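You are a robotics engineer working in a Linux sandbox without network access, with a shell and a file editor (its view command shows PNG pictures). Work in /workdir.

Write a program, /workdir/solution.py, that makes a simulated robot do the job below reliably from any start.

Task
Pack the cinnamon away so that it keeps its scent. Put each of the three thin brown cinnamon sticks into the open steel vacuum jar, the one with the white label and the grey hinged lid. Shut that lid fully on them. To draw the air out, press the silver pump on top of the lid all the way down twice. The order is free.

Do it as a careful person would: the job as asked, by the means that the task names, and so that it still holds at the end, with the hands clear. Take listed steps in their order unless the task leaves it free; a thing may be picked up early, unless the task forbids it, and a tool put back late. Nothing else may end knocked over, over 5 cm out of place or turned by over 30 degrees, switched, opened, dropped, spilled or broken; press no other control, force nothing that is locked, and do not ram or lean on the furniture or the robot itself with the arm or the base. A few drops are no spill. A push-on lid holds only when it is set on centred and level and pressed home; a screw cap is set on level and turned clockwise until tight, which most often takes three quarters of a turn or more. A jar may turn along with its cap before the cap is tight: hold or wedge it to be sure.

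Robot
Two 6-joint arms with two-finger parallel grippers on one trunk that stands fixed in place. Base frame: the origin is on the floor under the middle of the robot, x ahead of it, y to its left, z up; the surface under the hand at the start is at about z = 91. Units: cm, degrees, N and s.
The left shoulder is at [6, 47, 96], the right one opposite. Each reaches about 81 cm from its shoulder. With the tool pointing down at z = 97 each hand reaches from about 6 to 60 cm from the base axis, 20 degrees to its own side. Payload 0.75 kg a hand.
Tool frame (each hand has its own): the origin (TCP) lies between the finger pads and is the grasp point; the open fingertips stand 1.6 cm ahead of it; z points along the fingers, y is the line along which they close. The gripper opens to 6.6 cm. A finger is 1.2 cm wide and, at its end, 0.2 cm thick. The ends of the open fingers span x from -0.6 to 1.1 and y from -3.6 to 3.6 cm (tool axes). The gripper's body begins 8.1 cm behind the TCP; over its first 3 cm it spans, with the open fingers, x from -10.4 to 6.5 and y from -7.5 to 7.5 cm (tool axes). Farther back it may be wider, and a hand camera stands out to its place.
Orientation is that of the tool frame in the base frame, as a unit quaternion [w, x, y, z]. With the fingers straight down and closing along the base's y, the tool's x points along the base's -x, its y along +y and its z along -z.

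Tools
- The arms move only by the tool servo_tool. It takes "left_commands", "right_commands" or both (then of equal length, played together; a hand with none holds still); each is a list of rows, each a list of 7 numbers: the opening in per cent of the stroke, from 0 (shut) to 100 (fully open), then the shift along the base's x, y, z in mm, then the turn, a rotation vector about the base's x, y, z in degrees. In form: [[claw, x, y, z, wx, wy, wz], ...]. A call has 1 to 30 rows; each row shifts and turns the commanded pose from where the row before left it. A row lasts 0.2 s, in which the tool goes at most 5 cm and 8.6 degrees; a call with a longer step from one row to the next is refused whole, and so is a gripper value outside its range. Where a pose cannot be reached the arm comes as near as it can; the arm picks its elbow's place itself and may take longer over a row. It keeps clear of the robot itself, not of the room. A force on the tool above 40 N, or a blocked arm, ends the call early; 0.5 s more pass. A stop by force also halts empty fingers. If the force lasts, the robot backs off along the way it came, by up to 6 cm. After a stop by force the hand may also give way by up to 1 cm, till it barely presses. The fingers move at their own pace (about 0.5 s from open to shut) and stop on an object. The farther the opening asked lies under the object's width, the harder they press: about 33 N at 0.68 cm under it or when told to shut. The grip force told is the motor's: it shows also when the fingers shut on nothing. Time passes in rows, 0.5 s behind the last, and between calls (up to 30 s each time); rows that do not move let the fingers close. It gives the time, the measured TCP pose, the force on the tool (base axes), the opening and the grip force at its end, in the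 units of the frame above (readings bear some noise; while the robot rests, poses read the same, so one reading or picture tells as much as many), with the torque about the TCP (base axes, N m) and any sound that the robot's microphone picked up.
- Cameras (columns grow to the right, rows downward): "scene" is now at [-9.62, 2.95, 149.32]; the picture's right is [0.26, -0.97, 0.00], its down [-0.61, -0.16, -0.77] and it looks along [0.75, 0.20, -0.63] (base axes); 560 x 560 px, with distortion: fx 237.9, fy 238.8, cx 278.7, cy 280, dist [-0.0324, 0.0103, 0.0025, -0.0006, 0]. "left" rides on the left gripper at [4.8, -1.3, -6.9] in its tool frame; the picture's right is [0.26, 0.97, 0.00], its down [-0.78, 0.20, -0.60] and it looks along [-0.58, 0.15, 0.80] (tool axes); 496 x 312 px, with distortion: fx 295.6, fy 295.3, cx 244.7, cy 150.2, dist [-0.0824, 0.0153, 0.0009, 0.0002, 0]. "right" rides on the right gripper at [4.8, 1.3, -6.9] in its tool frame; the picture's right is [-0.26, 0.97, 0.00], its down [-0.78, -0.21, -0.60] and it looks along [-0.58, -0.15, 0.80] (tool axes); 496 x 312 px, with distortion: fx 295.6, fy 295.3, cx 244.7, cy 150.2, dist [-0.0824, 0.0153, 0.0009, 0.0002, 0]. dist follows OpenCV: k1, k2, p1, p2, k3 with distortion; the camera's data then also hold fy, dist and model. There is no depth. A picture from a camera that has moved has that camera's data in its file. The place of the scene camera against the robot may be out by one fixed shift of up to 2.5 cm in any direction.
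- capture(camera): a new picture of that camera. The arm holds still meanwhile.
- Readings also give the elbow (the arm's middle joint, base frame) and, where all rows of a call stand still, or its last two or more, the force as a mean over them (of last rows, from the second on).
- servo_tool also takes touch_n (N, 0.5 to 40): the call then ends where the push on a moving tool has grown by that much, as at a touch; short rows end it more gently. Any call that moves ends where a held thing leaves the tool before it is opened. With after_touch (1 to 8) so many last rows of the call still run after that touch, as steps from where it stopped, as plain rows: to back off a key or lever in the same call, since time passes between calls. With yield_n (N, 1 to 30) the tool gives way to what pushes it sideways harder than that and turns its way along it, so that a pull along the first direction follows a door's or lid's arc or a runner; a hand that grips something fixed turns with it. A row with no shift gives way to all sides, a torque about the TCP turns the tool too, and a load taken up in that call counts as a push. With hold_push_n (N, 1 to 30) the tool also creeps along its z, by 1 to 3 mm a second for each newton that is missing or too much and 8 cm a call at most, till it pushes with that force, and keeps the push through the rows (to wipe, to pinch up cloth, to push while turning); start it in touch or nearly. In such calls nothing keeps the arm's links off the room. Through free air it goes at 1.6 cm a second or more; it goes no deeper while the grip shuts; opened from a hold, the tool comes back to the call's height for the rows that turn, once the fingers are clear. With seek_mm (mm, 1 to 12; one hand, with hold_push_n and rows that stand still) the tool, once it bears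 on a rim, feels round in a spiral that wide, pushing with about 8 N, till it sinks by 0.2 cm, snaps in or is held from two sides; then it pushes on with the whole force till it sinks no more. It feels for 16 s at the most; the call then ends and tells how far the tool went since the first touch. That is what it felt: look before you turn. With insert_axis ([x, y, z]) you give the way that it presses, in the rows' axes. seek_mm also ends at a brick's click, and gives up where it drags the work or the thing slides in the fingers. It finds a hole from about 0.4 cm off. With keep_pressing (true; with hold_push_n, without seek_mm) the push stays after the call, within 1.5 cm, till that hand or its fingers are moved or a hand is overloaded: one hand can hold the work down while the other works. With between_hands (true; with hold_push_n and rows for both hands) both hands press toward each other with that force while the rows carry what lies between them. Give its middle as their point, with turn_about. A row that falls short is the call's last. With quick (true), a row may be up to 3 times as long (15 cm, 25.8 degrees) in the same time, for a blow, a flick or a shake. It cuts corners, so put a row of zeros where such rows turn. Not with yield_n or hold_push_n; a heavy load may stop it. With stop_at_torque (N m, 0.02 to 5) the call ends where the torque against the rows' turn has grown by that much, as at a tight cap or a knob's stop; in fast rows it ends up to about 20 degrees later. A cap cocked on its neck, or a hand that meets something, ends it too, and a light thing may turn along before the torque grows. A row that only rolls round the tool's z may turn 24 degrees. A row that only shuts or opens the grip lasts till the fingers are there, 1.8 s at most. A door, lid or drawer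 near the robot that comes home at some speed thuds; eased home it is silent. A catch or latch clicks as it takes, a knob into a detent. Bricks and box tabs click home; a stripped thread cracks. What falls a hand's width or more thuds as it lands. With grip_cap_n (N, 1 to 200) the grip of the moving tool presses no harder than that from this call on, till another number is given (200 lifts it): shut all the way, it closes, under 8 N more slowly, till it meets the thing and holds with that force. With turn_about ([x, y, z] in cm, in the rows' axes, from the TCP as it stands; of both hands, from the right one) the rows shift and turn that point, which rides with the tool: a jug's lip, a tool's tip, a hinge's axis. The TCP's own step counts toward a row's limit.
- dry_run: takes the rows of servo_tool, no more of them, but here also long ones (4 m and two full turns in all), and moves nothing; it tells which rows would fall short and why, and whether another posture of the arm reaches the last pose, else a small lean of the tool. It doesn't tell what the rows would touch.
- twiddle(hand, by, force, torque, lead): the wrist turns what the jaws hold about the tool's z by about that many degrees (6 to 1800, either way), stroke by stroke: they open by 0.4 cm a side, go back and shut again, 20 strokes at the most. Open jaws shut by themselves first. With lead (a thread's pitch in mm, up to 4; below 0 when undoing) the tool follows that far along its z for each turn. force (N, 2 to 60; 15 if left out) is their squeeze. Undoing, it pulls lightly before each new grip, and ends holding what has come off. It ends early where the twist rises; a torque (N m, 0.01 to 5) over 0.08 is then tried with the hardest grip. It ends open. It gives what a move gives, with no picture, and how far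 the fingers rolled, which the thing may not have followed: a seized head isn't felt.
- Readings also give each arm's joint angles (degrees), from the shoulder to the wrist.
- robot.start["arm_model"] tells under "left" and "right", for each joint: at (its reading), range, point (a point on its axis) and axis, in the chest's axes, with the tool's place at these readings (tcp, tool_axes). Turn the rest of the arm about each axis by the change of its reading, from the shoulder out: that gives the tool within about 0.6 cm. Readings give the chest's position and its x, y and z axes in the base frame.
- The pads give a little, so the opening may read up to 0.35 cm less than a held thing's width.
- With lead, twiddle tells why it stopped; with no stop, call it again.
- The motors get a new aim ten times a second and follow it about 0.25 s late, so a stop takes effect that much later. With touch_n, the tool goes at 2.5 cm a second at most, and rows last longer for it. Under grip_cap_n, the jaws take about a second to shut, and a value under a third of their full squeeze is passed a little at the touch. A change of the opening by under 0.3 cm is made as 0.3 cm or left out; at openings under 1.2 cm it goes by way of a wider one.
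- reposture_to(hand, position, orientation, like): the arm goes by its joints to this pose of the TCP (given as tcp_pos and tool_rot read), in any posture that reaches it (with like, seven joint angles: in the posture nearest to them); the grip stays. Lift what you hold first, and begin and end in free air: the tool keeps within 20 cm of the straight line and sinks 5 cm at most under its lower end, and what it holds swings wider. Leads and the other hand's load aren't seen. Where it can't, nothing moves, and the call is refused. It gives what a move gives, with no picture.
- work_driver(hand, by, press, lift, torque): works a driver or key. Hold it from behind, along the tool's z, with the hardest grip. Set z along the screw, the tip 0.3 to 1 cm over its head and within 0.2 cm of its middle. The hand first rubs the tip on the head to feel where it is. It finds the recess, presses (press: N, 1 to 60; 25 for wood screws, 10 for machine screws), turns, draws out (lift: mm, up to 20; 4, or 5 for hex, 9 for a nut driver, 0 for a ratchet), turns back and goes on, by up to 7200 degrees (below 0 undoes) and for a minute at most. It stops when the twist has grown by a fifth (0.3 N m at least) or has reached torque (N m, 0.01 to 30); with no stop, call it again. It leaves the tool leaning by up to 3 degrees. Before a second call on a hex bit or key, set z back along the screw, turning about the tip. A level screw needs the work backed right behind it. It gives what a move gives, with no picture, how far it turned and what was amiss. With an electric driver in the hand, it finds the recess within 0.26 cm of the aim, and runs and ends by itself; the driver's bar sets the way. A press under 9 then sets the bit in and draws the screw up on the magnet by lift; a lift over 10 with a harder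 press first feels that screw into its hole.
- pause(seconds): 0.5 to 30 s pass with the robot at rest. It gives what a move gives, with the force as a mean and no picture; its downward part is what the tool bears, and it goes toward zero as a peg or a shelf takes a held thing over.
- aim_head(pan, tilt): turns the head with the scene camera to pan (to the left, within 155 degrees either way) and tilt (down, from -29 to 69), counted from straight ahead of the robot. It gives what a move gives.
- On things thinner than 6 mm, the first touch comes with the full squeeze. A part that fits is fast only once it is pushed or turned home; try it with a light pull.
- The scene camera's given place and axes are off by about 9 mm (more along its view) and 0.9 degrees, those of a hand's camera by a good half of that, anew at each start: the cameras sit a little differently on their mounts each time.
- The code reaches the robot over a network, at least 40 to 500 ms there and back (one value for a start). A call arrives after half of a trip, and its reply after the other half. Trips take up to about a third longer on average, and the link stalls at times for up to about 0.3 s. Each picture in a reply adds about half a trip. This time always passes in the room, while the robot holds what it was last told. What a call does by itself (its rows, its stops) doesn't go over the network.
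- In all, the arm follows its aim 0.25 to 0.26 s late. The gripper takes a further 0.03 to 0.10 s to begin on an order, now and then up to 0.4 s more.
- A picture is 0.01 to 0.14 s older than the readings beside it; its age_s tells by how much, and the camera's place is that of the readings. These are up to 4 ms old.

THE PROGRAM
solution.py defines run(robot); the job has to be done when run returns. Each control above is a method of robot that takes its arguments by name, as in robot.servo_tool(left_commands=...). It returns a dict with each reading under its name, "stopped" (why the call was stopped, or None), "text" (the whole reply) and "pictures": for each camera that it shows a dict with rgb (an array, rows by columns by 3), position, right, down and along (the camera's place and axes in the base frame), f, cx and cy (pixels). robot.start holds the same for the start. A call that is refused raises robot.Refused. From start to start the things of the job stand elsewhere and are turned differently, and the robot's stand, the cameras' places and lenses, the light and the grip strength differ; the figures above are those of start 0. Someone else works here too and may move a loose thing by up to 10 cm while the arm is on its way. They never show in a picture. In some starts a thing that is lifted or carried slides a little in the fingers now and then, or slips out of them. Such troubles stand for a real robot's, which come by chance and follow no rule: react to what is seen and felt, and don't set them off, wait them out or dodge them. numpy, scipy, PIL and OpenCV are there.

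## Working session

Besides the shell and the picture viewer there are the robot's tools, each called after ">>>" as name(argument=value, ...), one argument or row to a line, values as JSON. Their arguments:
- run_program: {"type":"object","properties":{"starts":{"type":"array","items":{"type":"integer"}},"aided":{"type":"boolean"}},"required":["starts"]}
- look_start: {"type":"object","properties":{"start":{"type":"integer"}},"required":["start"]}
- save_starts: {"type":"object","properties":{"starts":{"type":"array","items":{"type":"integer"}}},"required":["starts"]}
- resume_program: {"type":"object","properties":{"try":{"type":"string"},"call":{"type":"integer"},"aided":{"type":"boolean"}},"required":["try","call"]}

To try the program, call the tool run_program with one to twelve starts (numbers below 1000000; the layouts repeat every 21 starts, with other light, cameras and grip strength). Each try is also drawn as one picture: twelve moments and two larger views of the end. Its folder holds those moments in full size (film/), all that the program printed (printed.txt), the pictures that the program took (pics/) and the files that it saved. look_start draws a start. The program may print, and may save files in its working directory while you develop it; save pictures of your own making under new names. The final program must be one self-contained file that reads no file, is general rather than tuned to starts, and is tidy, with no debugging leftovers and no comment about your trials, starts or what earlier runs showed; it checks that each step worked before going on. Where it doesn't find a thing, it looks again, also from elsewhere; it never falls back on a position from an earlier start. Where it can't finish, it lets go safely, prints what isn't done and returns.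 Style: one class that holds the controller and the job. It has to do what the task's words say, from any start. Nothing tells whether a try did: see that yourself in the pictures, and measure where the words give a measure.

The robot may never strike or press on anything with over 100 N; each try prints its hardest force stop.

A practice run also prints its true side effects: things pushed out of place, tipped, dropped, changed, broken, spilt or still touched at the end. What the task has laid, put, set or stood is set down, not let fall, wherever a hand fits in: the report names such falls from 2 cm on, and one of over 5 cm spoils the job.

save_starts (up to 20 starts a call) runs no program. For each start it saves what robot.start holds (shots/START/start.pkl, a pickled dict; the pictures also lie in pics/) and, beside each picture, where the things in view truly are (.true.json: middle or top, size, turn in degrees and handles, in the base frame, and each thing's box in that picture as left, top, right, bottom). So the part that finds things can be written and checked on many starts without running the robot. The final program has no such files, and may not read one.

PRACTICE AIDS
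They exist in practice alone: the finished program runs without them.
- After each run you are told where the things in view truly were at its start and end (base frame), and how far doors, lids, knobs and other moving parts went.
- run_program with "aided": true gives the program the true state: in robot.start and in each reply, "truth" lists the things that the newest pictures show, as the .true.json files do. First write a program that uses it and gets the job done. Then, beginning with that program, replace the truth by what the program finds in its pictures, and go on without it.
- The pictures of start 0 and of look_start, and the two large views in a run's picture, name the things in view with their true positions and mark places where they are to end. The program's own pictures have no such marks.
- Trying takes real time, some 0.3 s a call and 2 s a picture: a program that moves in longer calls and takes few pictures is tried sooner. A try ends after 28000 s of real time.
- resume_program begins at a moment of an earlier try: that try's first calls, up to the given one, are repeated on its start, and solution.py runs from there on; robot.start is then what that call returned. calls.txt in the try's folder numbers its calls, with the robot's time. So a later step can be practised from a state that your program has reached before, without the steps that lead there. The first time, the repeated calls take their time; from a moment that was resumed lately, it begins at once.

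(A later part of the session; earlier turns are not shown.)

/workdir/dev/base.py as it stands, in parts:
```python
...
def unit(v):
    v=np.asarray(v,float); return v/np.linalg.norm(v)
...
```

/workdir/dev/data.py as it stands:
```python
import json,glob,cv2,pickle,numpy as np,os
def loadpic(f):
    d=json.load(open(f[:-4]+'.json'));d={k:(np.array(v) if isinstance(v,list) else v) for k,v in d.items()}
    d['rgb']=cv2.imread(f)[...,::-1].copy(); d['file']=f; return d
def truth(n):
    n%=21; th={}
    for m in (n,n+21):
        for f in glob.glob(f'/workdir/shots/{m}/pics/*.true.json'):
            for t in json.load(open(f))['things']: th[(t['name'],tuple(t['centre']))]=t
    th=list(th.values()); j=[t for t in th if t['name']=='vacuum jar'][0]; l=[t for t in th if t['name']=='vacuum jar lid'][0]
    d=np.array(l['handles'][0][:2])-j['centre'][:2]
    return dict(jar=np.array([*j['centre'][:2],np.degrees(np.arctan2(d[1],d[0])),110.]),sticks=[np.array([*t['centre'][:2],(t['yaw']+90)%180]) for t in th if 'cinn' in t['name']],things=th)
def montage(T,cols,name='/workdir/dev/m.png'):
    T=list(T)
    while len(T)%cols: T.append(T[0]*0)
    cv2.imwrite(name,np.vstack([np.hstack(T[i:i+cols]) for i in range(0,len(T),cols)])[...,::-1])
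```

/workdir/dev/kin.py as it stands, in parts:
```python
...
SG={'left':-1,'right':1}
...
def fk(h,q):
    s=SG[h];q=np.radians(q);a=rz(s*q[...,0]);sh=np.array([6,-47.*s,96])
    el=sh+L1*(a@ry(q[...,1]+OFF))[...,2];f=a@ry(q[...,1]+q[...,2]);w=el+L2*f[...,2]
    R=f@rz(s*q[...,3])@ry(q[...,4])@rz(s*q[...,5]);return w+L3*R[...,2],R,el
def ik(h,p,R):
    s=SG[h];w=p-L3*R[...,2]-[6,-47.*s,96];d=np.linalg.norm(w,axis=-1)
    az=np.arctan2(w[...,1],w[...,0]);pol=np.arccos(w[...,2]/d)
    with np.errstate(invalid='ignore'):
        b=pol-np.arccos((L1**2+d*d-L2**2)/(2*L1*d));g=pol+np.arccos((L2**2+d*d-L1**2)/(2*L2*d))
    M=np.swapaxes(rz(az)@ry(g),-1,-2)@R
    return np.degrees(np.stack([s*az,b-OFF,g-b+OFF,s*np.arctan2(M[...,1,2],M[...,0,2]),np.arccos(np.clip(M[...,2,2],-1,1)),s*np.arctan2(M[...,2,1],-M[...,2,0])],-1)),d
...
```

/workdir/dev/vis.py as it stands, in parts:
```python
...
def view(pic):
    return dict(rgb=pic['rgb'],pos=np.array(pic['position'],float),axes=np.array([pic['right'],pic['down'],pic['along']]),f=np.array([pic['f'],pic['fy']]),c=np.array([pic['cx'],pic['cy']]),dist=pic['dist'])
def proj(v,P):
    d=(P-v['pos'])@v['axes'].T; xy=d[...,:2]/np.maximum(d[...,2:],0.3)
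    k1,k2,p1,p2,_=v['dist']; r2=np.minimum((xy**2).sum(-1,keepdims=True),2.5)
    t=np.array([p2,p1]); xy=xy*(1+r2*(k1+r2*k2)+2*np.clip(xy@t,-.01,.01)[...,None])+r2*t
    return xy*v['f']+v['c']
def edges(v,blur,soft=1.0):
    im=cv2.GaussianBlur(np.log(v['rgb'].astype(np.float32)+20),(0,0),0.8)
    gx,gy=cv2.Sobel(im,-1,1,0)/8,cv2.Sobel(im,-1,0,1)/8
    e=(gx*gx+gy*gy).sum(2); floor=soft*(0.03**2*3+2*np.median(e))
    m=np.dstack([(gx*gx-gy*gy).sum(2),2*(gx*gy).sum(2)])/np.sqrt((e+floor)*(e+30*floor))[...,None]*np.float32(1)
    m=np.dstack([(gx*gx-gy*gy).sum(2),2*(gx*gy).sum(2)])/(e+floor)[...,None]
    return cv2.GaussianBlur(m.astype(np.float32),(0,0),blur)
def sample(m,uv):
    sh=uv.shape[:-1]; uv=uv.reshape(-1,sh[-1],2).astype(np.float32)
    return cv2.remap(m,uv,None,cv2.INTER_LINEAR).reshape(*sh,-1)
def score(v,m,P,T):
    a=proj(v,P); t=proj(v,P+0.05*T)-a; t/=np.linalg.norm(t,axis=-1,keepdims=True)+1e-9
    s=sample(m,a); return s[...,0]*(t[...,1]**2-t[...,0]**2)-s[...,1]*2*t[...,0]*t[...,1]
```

View /workdir/dev/m.png

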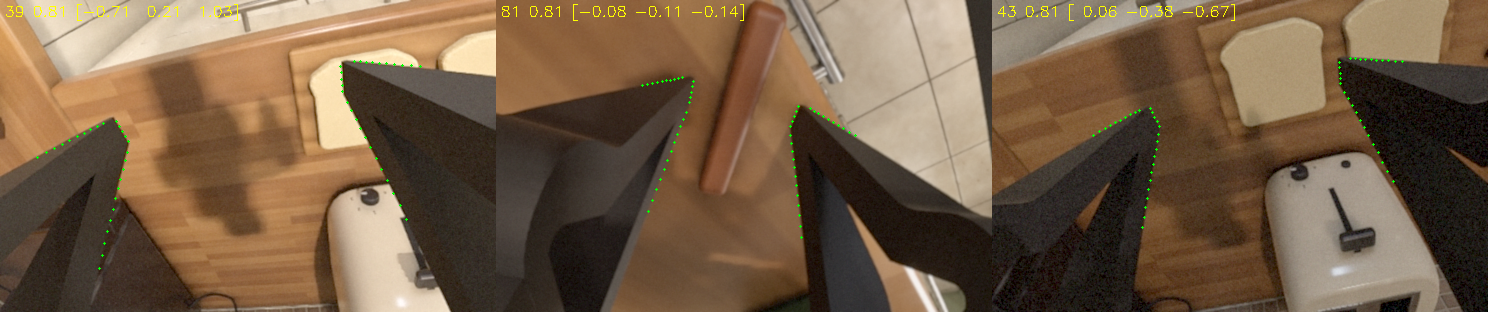

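```bash
cd /workdir/dev
cat > jar.py <<'E'
from vis import *
def grid(*ax): return np.stack(np.meshgrid(*ax,indexing='ij'),-1).reshape(-1,len(ax))
Z=np.array([0,0,1.])
DIM=dict(R=5.6,Ri=5.3,H=13.,Rl=5.7,n0=0.,n1=1.8,Rp=2.,p1=4.9,p0=4.3,u=6.1)
def mount(v,p,R,w=6.6):
    P=[];T=[]
    for s in (-1,1):
        for a,b,n in (((.8,.25,1.57),(1.35,1.11,-.76),10),((.8,0,1.57),(-.12,0,1.57),5),((-.12,0,1.57),(-1.47,.35,-2.32),12)):
            a,b=[(np.array(x)+[0,w/2,0])*[1,s,1] for x in (a,b)];P+=list(a+(b-a)*np.linspace(.08,.92,n)[:,None]);T+=[unit(b-a)]*n
    P=p+np.array(P)@R.T;T=np.array(T)@R.T;o=np.zeros(3)
    for blur,st,n in ((4,.18,9),(3,.1,2),(1.5,.05,2),(.7,.025,2)):
        k=np.arange(-n,n+1)*st; c=o+grid(k,k,k[::2]*1.3 if n>2 else k*2)@v['axes']
        s=score(v,edges(v,blur),P-c[:,None],T).mean(1); o=c[s.argmax()]
    return R.T@o,s.max()
def lidframe(j):
    c,yaw,a=j; e=np.array([np.cos(np.radians(yaw)),np.sin(np.radians(yaw)),0]); a=np.radians(a)
    return c+6.1*e+13.1*Z,np.array([-e*np.cos(a)+Z*np.sin(a),np.cross(Z,e),e*np.sin(a)+Z*np.cos(a)])
def cyl(r,z,r0,r1,z0,z1):
    a=np.maximum(r0-r,r-r1);b=np.maximum(z0-z,z-z1); return np.hypot(np.maximum(a,0),np.maximum(b,0))+np.minimum(np.maximum(a,b),0)
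def sdf(j,P,D=DIM):
    d=P-j[0];o,A=lidframe(j);l=(P-o)@A.T;r=np.hypot(l[...,0]-D['u'],l[...,1])
    return np.minimum.reduce([cyl(np.hypot(d[...,0],d[...,1]),d[...,2],4.9,D['R'],0,D['H']),cyl(r,l[...,2],-9,D['Rl'],D['n0'],D['n1']),cyl(r,l[...,2],-9,D['Rp'],D['p0'],D['p1']),cyl(r,l[...,2],-9,1.1,1,4.5)])
def circle(c,a,b,r,n):
    t=np.arange(n)[:,None]*2*np.pi/n; return c+r*(a*np.cos(t)+b*np.sin(t)),b*np.cos(t)-a*np.sin(t)
def contour(j,cam,D=DIM):
    c=j[0];X,Y=np.eye(3)[:2];o,(u,s,n)=lidframe(j);m=o+D['u']*u
    parts=[circle(c+D['H']*Z,X,Y,D['R'],40),circle(c+D['H']*Z,X,Y,D['Ri'],40),circle(c,X,Y,D['R'],30)]
    d=(cam-c)[:2];az=np.arctan2(d[1],d[0]);k=np.arccos(min(1,D['R']/np.linalg.norm(d)))
    for a in (az-k,az+k): parts.append((c+D['R']*np.array([np.cos(a),np.sin(a),0])+np.linspace(.7,12.3,14)[:,None]*Z,np.tile(Z,(14,1))))
    parts+=[circle(m+D['n0']*n,u,s,D['Rl'],40),circle(m+D['n1']*n,u,s,D['Rl'],40),circle(m+D['p1']*n,u,s,D['Rp'],20),circle(m+D['p0']*n,u,s,D['Rp'],20)]
    P=np.vstack([p[0] for p in parts]);T=np.vstack([p[1] for p in parts]);lab=np.concatenate([[i]*len(p[0]) for i,p in enumerate(parts)])
    ray=cam-P;ray/=np.linalg.norm(ray,axis=1,keepdims=True)
    vis=sdf(j,P[:,None]+ray[:,None]*np.arange(.4,16,.4)[:,None],D).min(1)>-.08
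    return P,T,lab,vis
def draw(v,P,sc=1,col=(0,255,0),im=None):
    if im is None: im=cv2.resize(((v['rgb']/255.)**.7*255).astype(np.uint8),None,fx=sc,fy=sc,interpolation=cv2.INTER_CUBIC)
    for u in proj(v,P): cv2.circle(im,tuple(((u+.5)*sc-.5).clip(-999,9999).round().astype(int).tolist()),1,col,-1)
    return im
def refine(v,P,T,c,span,levels,rng):
    x=np.zeros(6)
    for blur,f in levels:
        if blur not in v: v[blur]=edges(v,blur)
        for it in range(3):
            X=x+rng.normal(0,1,(150,6))*span*f*.7**it;X[0]=x
            Rm=Rot.from_rotvec(X[:,3:],degrees=True).as_matrix().transpose(0,2,1)
            s=score(v,v[blur],c+(X[:,:3]@v['axes'])[:,None]+(P-c)@Rm,T@Rm).mean(1)-2e-4*(X[:,3:]**2).sum(1)
            x=X[np.argsort(-s)[:6]].mean(0)
    return x,s.max()
def fingermask(v,p,R,w):
    m=np.zeros(v['rgb'].shape[:2],np.uint8)
    for s in (-1,1):
        pts=np.array([(x,s*(w/2+y),z) for z,xs,ys in ((1.6,(-.15,.85),(0,.25)),(-2.3,(-1.5,1.9),(.3,1.7)),(-4.5,(-2.4,2.6),(.4,2.4))) for x in xs for y in ys])
        cv2.fillConvexPoly(m,cv2.convexHull(proj(v,p+pts@R.T).round().astype(np.int32)),1)
    return cv2.dilate(m,np.ones((7,7)))
def handpose(v,h):
    s=SG[h]; A=np.array([[-.26*s,.966,0],[-.78,-.205*s,-.595],[-.578,-.153*s,.802]]); A=np.linalg.svd(A); A=A[0]@A[2]
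    R=v['axes'].T@A; return v['pos']-R@[4.8,1.3*s,-6.9],R
if __name__=='__main__':
    np.set_printoptions(suppress=True,precision=2,linewidth=200)
    rng=np.random.default_rng(0);TT=[];FITS=[]
    for n in (0,7,9,14):
        tr=truth(n)['jar'];j=(np.array([*tr[:2],91.]),tr[2],110)
        for h in ('left','right'):
            v=view(loadpic(f'../runs/008_start{n}/pics/000_{h}.png'));off,s=mount(v,*handpose(v,h));print(n,h,'mount',off,s)
            for f in sorted(glob.glob(f'../runs/008_start{n}/pics/*{h}.png'))[2:9]:
                v=view(loadpic(f));p,R=handpose(v,h);v['pos']=v['pos']+R@off
                P,T,lab,vis=contour(j,v['pos']);m=fingermask(v,p,R,6.6)
                vis&=sample(1-m,proj(v,P)[None])[0,:,0]>0
                if vis.sum()<40: continue
                k=np.arange(-8,9)*.3;c=grid(k,k,np.arange(-3,4)*.6)@v['axes']
                s=score(v,edges(v,3),P[vis]+c[:,None],T[vis]).mean(1);o=c[s.argmax()];cc=j[0]+o+13*Z
                x,s=refine(v,P[vis]+o,T[vis],cc,np.array([.2,.2,.5,2,2,3]),((3,1),(1.5,.5),(.7,.2)),rng)
                Rm=Rot.from_rotvec(x[3:],degrees=True).as_matrix();top=cc+x[:3]@v['axes']
                Rt=Rot.from_rotvec(x[3:]*[1,1,0],degrees=True).as_matrix()
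                print('  ',f[-12:],vis.sum(),'%.2f'%s,'raw',top-j[0]-13*Z,'rot',x[3:],'untilted',p+Rt.T@(top-p)-j[0]-13*Z,'full',p+Rm.T@(top-p)-j[0]-13*Z,'d %.0f'%np.linalg.norm(top-p))
                v2=dict(v);v2['pos']=j[0]+13*Z+Rm.T@(v['pos']-top);v2['axes']=v['axes']@Rm;v2['mask']=m;FITS.append((v2,j,s))
                im=draw(v2,P[vis]);cs,_=cv2.findContours(m,0,1);cv2.drawContours(im,cs,-1,(255,0,0));TT.append(im)
    montage(TT[1::3][:9],3);pickle.dump(FITS,open('fits.pkl','wb'))
E
timeout 500 python3 jar.py
```

```text
0 left mount [-0.21  0.8   0.26] 0.8942183634218045
   017_left.png 165 0.70 raw [ 1.34  2.55 -2.33] rot [4.79 0.62 0.31] untilted [ 1.47  1.61 -0.96] full [ 1.38  1.56 -0.96] d 21
   019_left.png 126 0.28 raw [-1.75 -3.02 -0.15] rot [ 8.33  1.99 -2.08] untilted [-1.35 -4.72  2.98] full [-0.63 -4.44  2.97] d 24
   021_left.png 151 0.59 raw [ 0.83  1.65 -1.65] rot [ 4.96 -0.24 -1.34] untilted [ 0.79  0.66 -0.83] full [ 1.02  1.1  -0.85] d 24
   025_left.png 155 0.78 raw [ 0.63  2.15 -0.84] rot [ 5.02 -1.58 -2.12] untilted [ 0.12  0.56 -1.15] full [ 0.15  1.07 -1.17] d 23
   029_left.png 159 0.69 raw [ 0.6   1.99 -0.63] rot [ 5.05  0.96 -1.25] untilted [ 0.82  0.86 -0.31] full [ 0.82  1.24 -0.33] d 22
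   032_left.png 170 0.69 raw [ 1.68  2.24 -0.27] rot [ 5.49 -0.8   0.42] untilted [ 1.59  1.65 -0.48] full [ 1.59  1.5  -0.47] d 22
   036_left.png 168 0.67 raw [ 0.84  1.59 -1.26] rot [ 4.47 -0.75 -1.66] untilted [ 0.67  0.56 -1.18] full [ 0.77  1.04 -1.2 ] d 21
0 right mount [-0.19 -0.31 -0.15] 0.8860163251221769
   58_right.png 141 0.75 raw [-0.12 -0.27 -0.51] rot [-1.58 -0.49  1.12] untilted [-0.18 -0.08 -0.12] full [ 0.13 -0.19 -0.13] d 18
   60_right.png 121 0.79 raw [-0.   -0.24 -0.47] rot [-1.44 -0.93  0.6 ] untilted [-0.13 -0.05 -0.19] full [ 0.04 -0.12 -0.19] d 19
   63_right.png 142 0.74 raw [-0.53  0.37  0.28] rot [-1.02 -0.82  0.89] untilted [-0.58  0.43  0.33] full [-0.4   0.25  0.33] d 17
7 left mount [0.15 0.15 0.77] 0.9082953292938987
   016_left.png 108 0.51 raw [ 0.81  0.39 -1.46] rot [-0.76  3.27  0.85] untilted [ 1.21  0.48 -1.01] full [ 1.01  0.32 -1.02] d 19
   018_left.png 131 0.52 raw [ 0.36  0.84 -1.14] rot [-1.66  2.82  0.79] untilted [ 0.76  1.08 -1.11] full [ 0.55  0.95 -1.11] d 19
   020_left.png 143 0.23 raw [ 0.39  0.94 -3.14] rot [ 2.53  5.01 -0.97] untilted [ 1.01  0.62 -1.27] full [ 1.09  0.94 -1.27] d 21
   024_left.png 110 0.49 raw [ 0.14  0.4  -0.88] rot [-1.7   4.15  1.31] untilted [ 0.93  0.72 -1.08] full [ 0.5   0.61 -1.09] d 22
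   027_left.png 119 0.61 raw [ 0.07  2.1  -2.37] rot [0.16 4.95 3.39] untilted [ 0.74  2.08 -1.07] full [ 0.09  1.23 -1.09] d 20
   031_left.png 143 0.60 raw [ 0.58 -0.51  2.85] rot [-3.2   3.68  1.42] untilted [ 1.08 -0.07  1.28] full [0.47 0.01 1.26] d 26
   034_left.png 125 0.54 raw [ 0.14  1.41 -2.14] rot [-0.61  4.01  2.04] untilted [ 0.79  1.51 -1.36] full [ 0.32  1.05 -1.38] d 21
7 right mount [-0.69 -0.69  0.19] 0.9084544261343984
   56_right.png 176 0.69 raw [0.05 0.24 0.74] rot [-0.77 -1.06  1.17] untilted [-0.06  0.32  0.62] full [ 0.21 -0.01  0.62] d 22
   59_right.png 175 0.73 raw [0.21 0.03 0.75] rot [-0.62 -1.22  0.93] untilted [0.05 0.11 0.55] full [ 0.29 -0.16  0.55] d 23
   61_right.png 180 0.73 raw [ 0.36 -0.35  0.23] rot [-0.88 -1.99  0.55] untilted [-0.01 -0.19  0.07] full [ 0.13 -0.3   0.06] d 22
   64_right.png 169 0.69 raw [-0.21  0.57  1.07] rot [-0.32 -0.71  1.46] untilted [-0.25  0.59  0.91] full [-0.01  0.15  0.91] d 20
   68_right.png 170 0.72 raw [-0.01  0.12  0.57] rot [-0.88 -0.62  1.28] untilted [-0.07  0.21  0.6 ] full [ 0.22 -0.14  0.6 ] d 21
   71_right.png 164 0.73 raw [-0.27  0.44  1.19] rot [-0.39 -0.33  1.3 ] untilted [-0.29  0.48  1.15] full [-0.07  0.05  1.15] d 22
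   75_right.png 172 0.69 raw [ 0.35 -0.18  0.52] rot [ 0.66 -1.96  0.55] untilted [-0.35 -0.41  0.03] full [-0.29 -0.53  0.03] d 25
9 left mount [-0.73 -0.42  0.76] 0.9288895348936508
   016_left.png 127 0.52 raw [ 0.77 -0.74  0.87] rot [ 1.34 -3.18 -1.26] untilted [ 0.11 -1.02  0.25] full [ 0.37 -0.66  0.24] d 23
   018_left.png 122 0.51 raw [ 1.02 -0.52  0.69] rot [ 1.72 -2.81 -1.19] untilted [ 0.3  -0.96  0.22] full [ 0.51 -0.62  0.21] d 24
   020_left.png 160 0.67 raw [ 0.03 -0.22 -0.26] rot [ 2.06 -3.71 -1.68] untilted [-0.5  -0.52 -0.25] full [ 0.02 -0.22 -0.27] d 22
   024_left.png 116 0.71 raw [-0.27 -1.85  1.53] rot [ 1.51 -2.86 -2.87] untilted [-0.52 -1.98  0.92] full [ 0.02 -1.06  0.89] d 22
   027_left.png 115 0.67 raw [-0.07 -1.27  0.86] rot [ 2.38 -2.89 -2.55] untilted [-0.35 -1.5   0.57] full [ 0.13 -0.82  0.54] d 20
   031_left.png 157 0.65 raw [-0.64  0.11 -1.98] rot [ 3.1  -3.16 -2.06] untilted [-1.04 -0.27 -0.98] full [-0.27 -0.16 -1.01] d 23
   034_left.png 107 0.47 raw [ 0.82 -0.63  0.25] rot [ 2.1  -2.16 -0.93] untilted [ 0.39 -1.05  0.17] full [ 0.59 -0.82  0.17] d 22
9 right mount [ 0.71  0.22 -0.78] 0.8948256508293855
   56_right.png 180 0.70 raw [-0.14  0.15  0.5 ] rot [ 2.74  1.8  -0.49] untilted [ 0.15 -0.28 -0.11] full [ 0.   -0.23 -0.11] d 20
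   58_right.png 177 0.73 raw [-0.41  0.16  0.48] rot [ 2.24  1.98 -0.79] untilted [-0.   -0.3   0.19] full [-0.2  -0.2   0.18] d 20
14 left mount [-0.05  0.33  0.65] 0.887164948543768
   017_left.png 156 0.67 raw [-0.79 -0.01 -0.28] rot [ 2.15 -0.07 -2.61] untilted [-0.8  -0.29  0.05] full [-0.4   0.42  0.04] d 19
   019_left.png 143 0.72 raw [-0.83  0.16 -0.39] rot [ 2.43 -0.25 -2.88] untilted [-0.88 -0.29 -0.05] full [-0.41  0.52 -0.07] d 21
   021_left.png 154 0.75 raw [-0.29  0.07  0.59] rot [ 0.46 -1.85 -1.97] untilted [-0.66 -0.03  0.15] full [-0.36  0.53  0.14] d 22
   026_left.png 172 0.69 raw [-1.17  0.06 -0.28] rot [ 1.04  0.24 -3.43] untilted [-1.13 -0.11  0.02] full [-0.3   0.5   0.02] d 19
14 right mount [ 0.13  0.25 -0.98] 0.9198255969539162
```

View /workdir/dev/m.png

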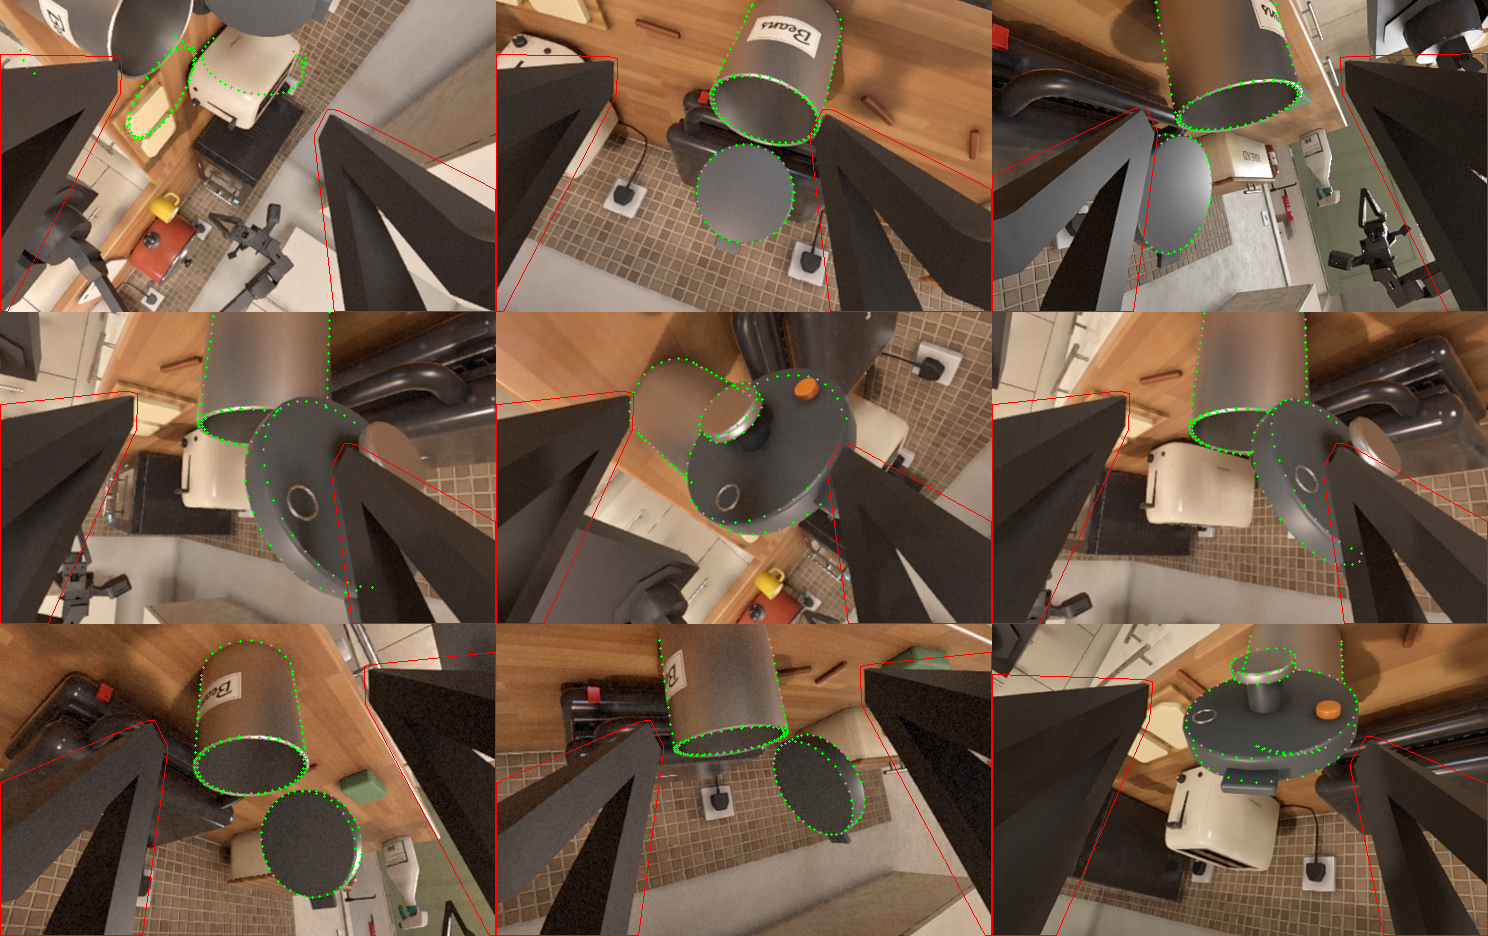

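```bash
cd /workdir/dev; cat > dims.py <<'E'
from jar import *
from scipy.optimize import least_squares
np.set_printoptions(suppress=True,precision=2,linewidth=200)
rng=np.random.default_rng(0)
F=[f for f in pickle.load(open('fits.pkl','rb')) if f[2]>.45]
D=dict(DIM)
def parts(v,j,D,vis=None):
    P,T,lab,vs=contour(j,v['pos'],D)
    if vis is None: vis=vs&(sample(1-v['mask'],proj(v,P)[None])[0,:,0]>0)
    return P[vis],T[vis],lab[vis],vis
for it in range(3):
    # per-circle scan of radius and axial offset
    for name,L in (('rim out',0),('base',2),('lid0',5),('lid1',6),('cap1',7),('cap0',8)):
        G=grid(np.arange(-.6,.61,.05),np.arange(-.6,.61,.05));S=np.zeros(len(G));N=0
        for v,j,s in F:
            P,T,lab,_=parts(v,j,D);k=lab==L
            if not k.any(): continue
            ax=Z if L<5 else lidframe(j)[1][2]; rad=np.cross(T[k],ax); rad*=1 if L<5 else np.sign(np.linalg.det(lidframe(j)[1]))
            S+=score(v,v[.7],P[k]+G[:,:1,None]*rad+G[:,1:,None]*ax,T[k]).sum(1);N+=k.sum()
        print(name,'dr,dz',G[S.argmax()],'%.2f'%(S.max()/N),'now %.2f'%(S[len(G)//2]/N),end=' | ')
        b=G[S.argmax()]
        if name=='lid0': D['Rl']+=b[0];D['n0']+=b[1]
        if name=='lid1': D['n1']+=b[1]
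        if name=='cap1': D['p1']+=b[1]
        if name=='cap0': D['Rp']+=b[0];D['p0']+=b[1]
    print()
    for v,j,s in F:
        P,T,lab,_=parts(v,j,D);cc=j[0]+13*Z
        x,s=refine(v,P,T,cc,np.array([.2,.2,.5,2,2,3]),((3,.7),(1.5,.4),(.7,.15)),rng)
        Rm=Rot.from_rotvec(x[3:],degrees=True).as_matrix();top=cc+x[:3]@v['axes']
        v['pos']=cc+Rm.T@(v['pos']-top);v['axes']=v['axes']@Rm;v['s']=s
    print({k:round(float(x),2) for k,x in D.items()},np.mean([f[0]['s'] for f in F]))
pickle.dump(F,open('fits2.pkl','wb'))
E
timeout 500 python3 dims.py
cat > joff.py <<'E'
from jar import *
from scipy.optimize import least_squares
np.set_printoptions(suppress=True,precision=2,linewidth=200)
F=pickle.load(open('fits2.pkl','rb'))
for n in (0,7,9,14):
  for h in ('left','right'):
    v=view(loadpic(f'../runs/008_start{n}/pics/000_{h}.png'));off,s=mount(v,*handpose(v,h));Q=[];TP=[];TR=[]
    for f in sorted(glob.glob(f'../runs/008_start{n}/pics/*{h}.png'))[2:9]:
        v=view(loadpic(f))
        for w,j,s in F:
            if np.array_equal(w['rgb'],v['rgb']) and w['s']>.6:
                p,R=handpose(v,h);Q.append(ik(h,p,R)[0]);p,R=handpose(w,h);TP.append(p-R@off);TR.append(R)
    if len(Q)<3: continue
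    Q=np.array(Q);TP=np.array(TP);TR=np.array(TR)
    def res(x):
        p,R,_=fk(h,Q+x); return np.r_[(p-TP).ravel()/.4,Rot.from_matrix(R@TR.transpose(0,2,1)).as_rotvec(degrees=True).ravel()/.8,x/4]
    r=least_squares(res,np.zeros(6));k=len(Q)*3
    print(n,h,len(Q),'offsets',r.x,'pos rms',np.sqrt((res(r.x*0)[:k]**2).mean())*.4,'->',np.sqrt((r.fun[:k]**2).mean())*.4,'rot',np.sqrt((res(r.x*0)[k:-6]**2).mean())*.8,'->',np.sqrt((r.fun[k:-6]**2).mean())*.8)
    print(np.c_[Q.round(),ik(h,TP,TR)[0]-Q])
E
timeout 300 python3 joff.py
```

```text
rim out dr,dz [-0.2  0. ] 0.81 now 0.77 | base dr,dz [-0.05  0.15] 0.50 now 0.44 | lid0 dr,dz [0. 0.] 0.65 now 0.65 | lid1 dr,dz [0. 0.] 0.65 now 0.65 | cap1 dr,dz [-0.05  0.  ] 0.52 now 0.50 | cap0 dr,dz [-0.05  0.  ] 0.69 now 0.66 | 
{'R': 5.6, 'Ri': 5.3, 'H': 13.0, 'Rl': 5.7, 'n0': 0.0, 'n1': 1.8, 'Rp': 1.95, 'p1': 4.9, 'p0': 4.3, 'u': 6.1} 0.6832257123810516
rim out dr,dz [-0.2  0. ] 0.81 now 0.78 | base dr,dz [-0.05  0.05] 0.53 now 0.50 | lid0 dr,dz [0. 0.] 0.66 now 0.66 | lid1 dr,dz [0. 0.] 0.67 now 0.67 | cap1 dr,dz [ 0.   -0.05] 0.57 now 0.56 | cap0 dr,dz [0. 0.] 0.74 now 0.74 | 
{'R': 5.6, 'Ri': 5.3, 'H': 13.0, 'Rl': 5.7, 'n0': 0.0, 'n1': 1.8, 'Rp': 1.95, 'p1': 4.85, 'p0': 4.3, 'u': 6.1} 0.6869465714946528
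rim out dr,dz [-0.2  0. ] 0.81 now 0.78 | base dr,dz [-0.05  0.05] 0.54 now 0.51 | lid0 dr,dz [0. 0.] 0.66 now 0.66 | lid1 dr,dz [0. 0.] 0.68 now 0.68 | cap1 dr,dz [-0.05  0.  ] 0.57 now 0.56 | cap0 dr,dz [ 0.   -0.05] 0.75 now 0.74 | 
{'R': 5.6, 'Ri': 5.3, 'H': 13.0, 'Rl': 5.7, 'n0': 0.0, 'n1': 1.8, 'Rp': 1.95, 'p1': 4.85, 'p0': 4.25, 'u': 6.1} 0.6887375083208351
0 left 6 offsets [ 1.66 -0.21 -0.35 -0.74 -2.81  4.61] pos rms 1.100668497121293 -> 0.2742232359060659 rot 3.001557243584438 -> 0.4738315583093047
[[ 63.   -32.   123.   -44.    45.   -42.     3.95  -0.21  -0.9   -2.64   0.27   6.15]
 [ 75.   -25.   106.   -16.    65.    32.     3.3   -0.23   0.33  -2.69  -3.08   6.74]
 [ 71.    -6.    77.   -11.    69.   123.     0.33   0.29  -1.13   0.58  -2.69   4.11]
 [ 82.     5.    69.   -25.    90.    68.     1.37  -1.33   1.22  -0.25  -3.92   4.37]
 [ 93.    -3.    98.   -44.    72.    98.     2.32   0.31  -0.6   -1.04  -2.39   5.34]
 [ 70.   -13.    93.    -6.    62.    77.     1.94  -0.23  -0.54  -1.06  -2.74   5.18]]
0 right 3 offsets [-0.49 -0.21  0.64  1.7  -0.9  -0.22] pos rms 0.20002911175306293 -> 0.14910738503972681 rot 1.055799559921563 -> 0.24555523639757434
[[ 45.    -8.   100.    27.    54.   -40.     0.19  -0.57   1.04   1.1   -1.73   0.72]
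 [ 47.    -9.    99.    24.    58.   -45.    -0.39  -0.06   0.2    1.67  -0.5   -0.01]
 [ 63.   -13.   116.     4.    25.    10.    -0.55  -0.04   0.87   0.69  -1.26   0.54]]
7 left 5 offsets [ 2.81 -0.29 -0.1  -4.82 -2.18 -0.6 ] pos rms 0.772834658177177 -> 0.22893729821349296 rot 3.7276084420634543 -> 0.40189759897928934
[[  50.    -14.    107.     12.     46.    -20.      3.25   -0.73    0.41   -5.79   -2.55    0.37]
 [  48.    -15.    105.      8.     50.    -16.      3.6    -0.36   -0.09   -6.06   -2.18    1.13]
 [  65.     -7.     94.    -10.     69.      7.      2.51    0.39   -1.33   -4.03   -1.4    -1.05]
 [  16.     -8.    101.     48.     54.   -149.      2.49   -0.96    1.69   -4.18   -3.17   -2.73]
 [  58.    -14.    101.     -1.     58.     -0.      2.86    0.37   -1.56   -4.45   -0.9    -0.44]]
7 right 7 offsets [-0.09  0.38  0.29  0.68 -0.15  1.31] pos rms 0.4305081858207446 -> 0.24957736035858283 rot 1.0775549403750315 -> 0.4518983648956838
[[ 69.   -18.   109.   -18.    55.    23.     0.16  -0.11   0.73   0.41  -0.22   1.83]
 [ 67.   -21.   107.   -14.    59.    27.     0.64   0.15   0.65   0.06  -0.35   2.35]
 [ 54.    -9.    86.    -1.    79.   -14.    -0.08   0.5   -0.41   1.45   0.28   1.17]
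 [ 80.   -11.   109.   -40.    55.    60.    -0.13   0.43   1.37  -0.72  -0.95   2.81]
 [ 64.   -21.   113.    -9.    46.    31.     0.78   0.02   1.05  -1.13  -1.07   3.25]
 [ 82.   -16.   112.   -42.    52.    58.     0.16   0.3    1.59  -1.09  -0.74   3.16]
 [ 57.   -11.    84.    13.    50.   110.    -0.03   2.2   -3.17  -0.17   2.56   1.92]]
9 left 4 offsets [-1.78 -0.23  0.03  3.7   0.99  0.83] pos rms 0.5192347616322419 -> 0.12620378125045958 rot 2.778678794349471 -> 0.30133503913187343
[[ 45.   -13.    97.     9.    68.   -32.    -2.25   0.18  -0.4    4.12   1.34   0.19]
 [ 82.    -8.   100.   -37.    67.    47.    -1.95  -0.85   0.59   4.03   0.51   0.64]
 [ 68.   -12.   103.   -17.    54.    25.    -1.89  -0.71   0.71   3.9    0.43   0.4 ]
 [ 22.    -7.   102.    40.    68.   -82.    -1.96   0.56  -1.25   3.45   2.14   1.36]]
14 left 4 offsets [ 0.36  0.88 -0.56 -1.78 -0.69  4.36] pos rms 0.3727724394029772 -> 0.13222718592358645 rot 2.016285190870699 -> 0.2630159503973663
[[ 77.     2.    86.   -22.    61.    58.     0.17   0.45   0.07  -1.66  -1.24   4.22]
 [ 80.     0.    83.   -27.    64.    63.     0.08   0.75  -0.08  -1.87  -1.35   4.47]
 [ 68.    -9.    97.     8.    37.    76.    -0.07   1.23  -1.25  -0.55   0.16   3.22]
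 [ 64.    -1.    83.    -8.    68.    -8.     1.17   0.89  -0.52  -2.76  -0.68   5.44]]
```

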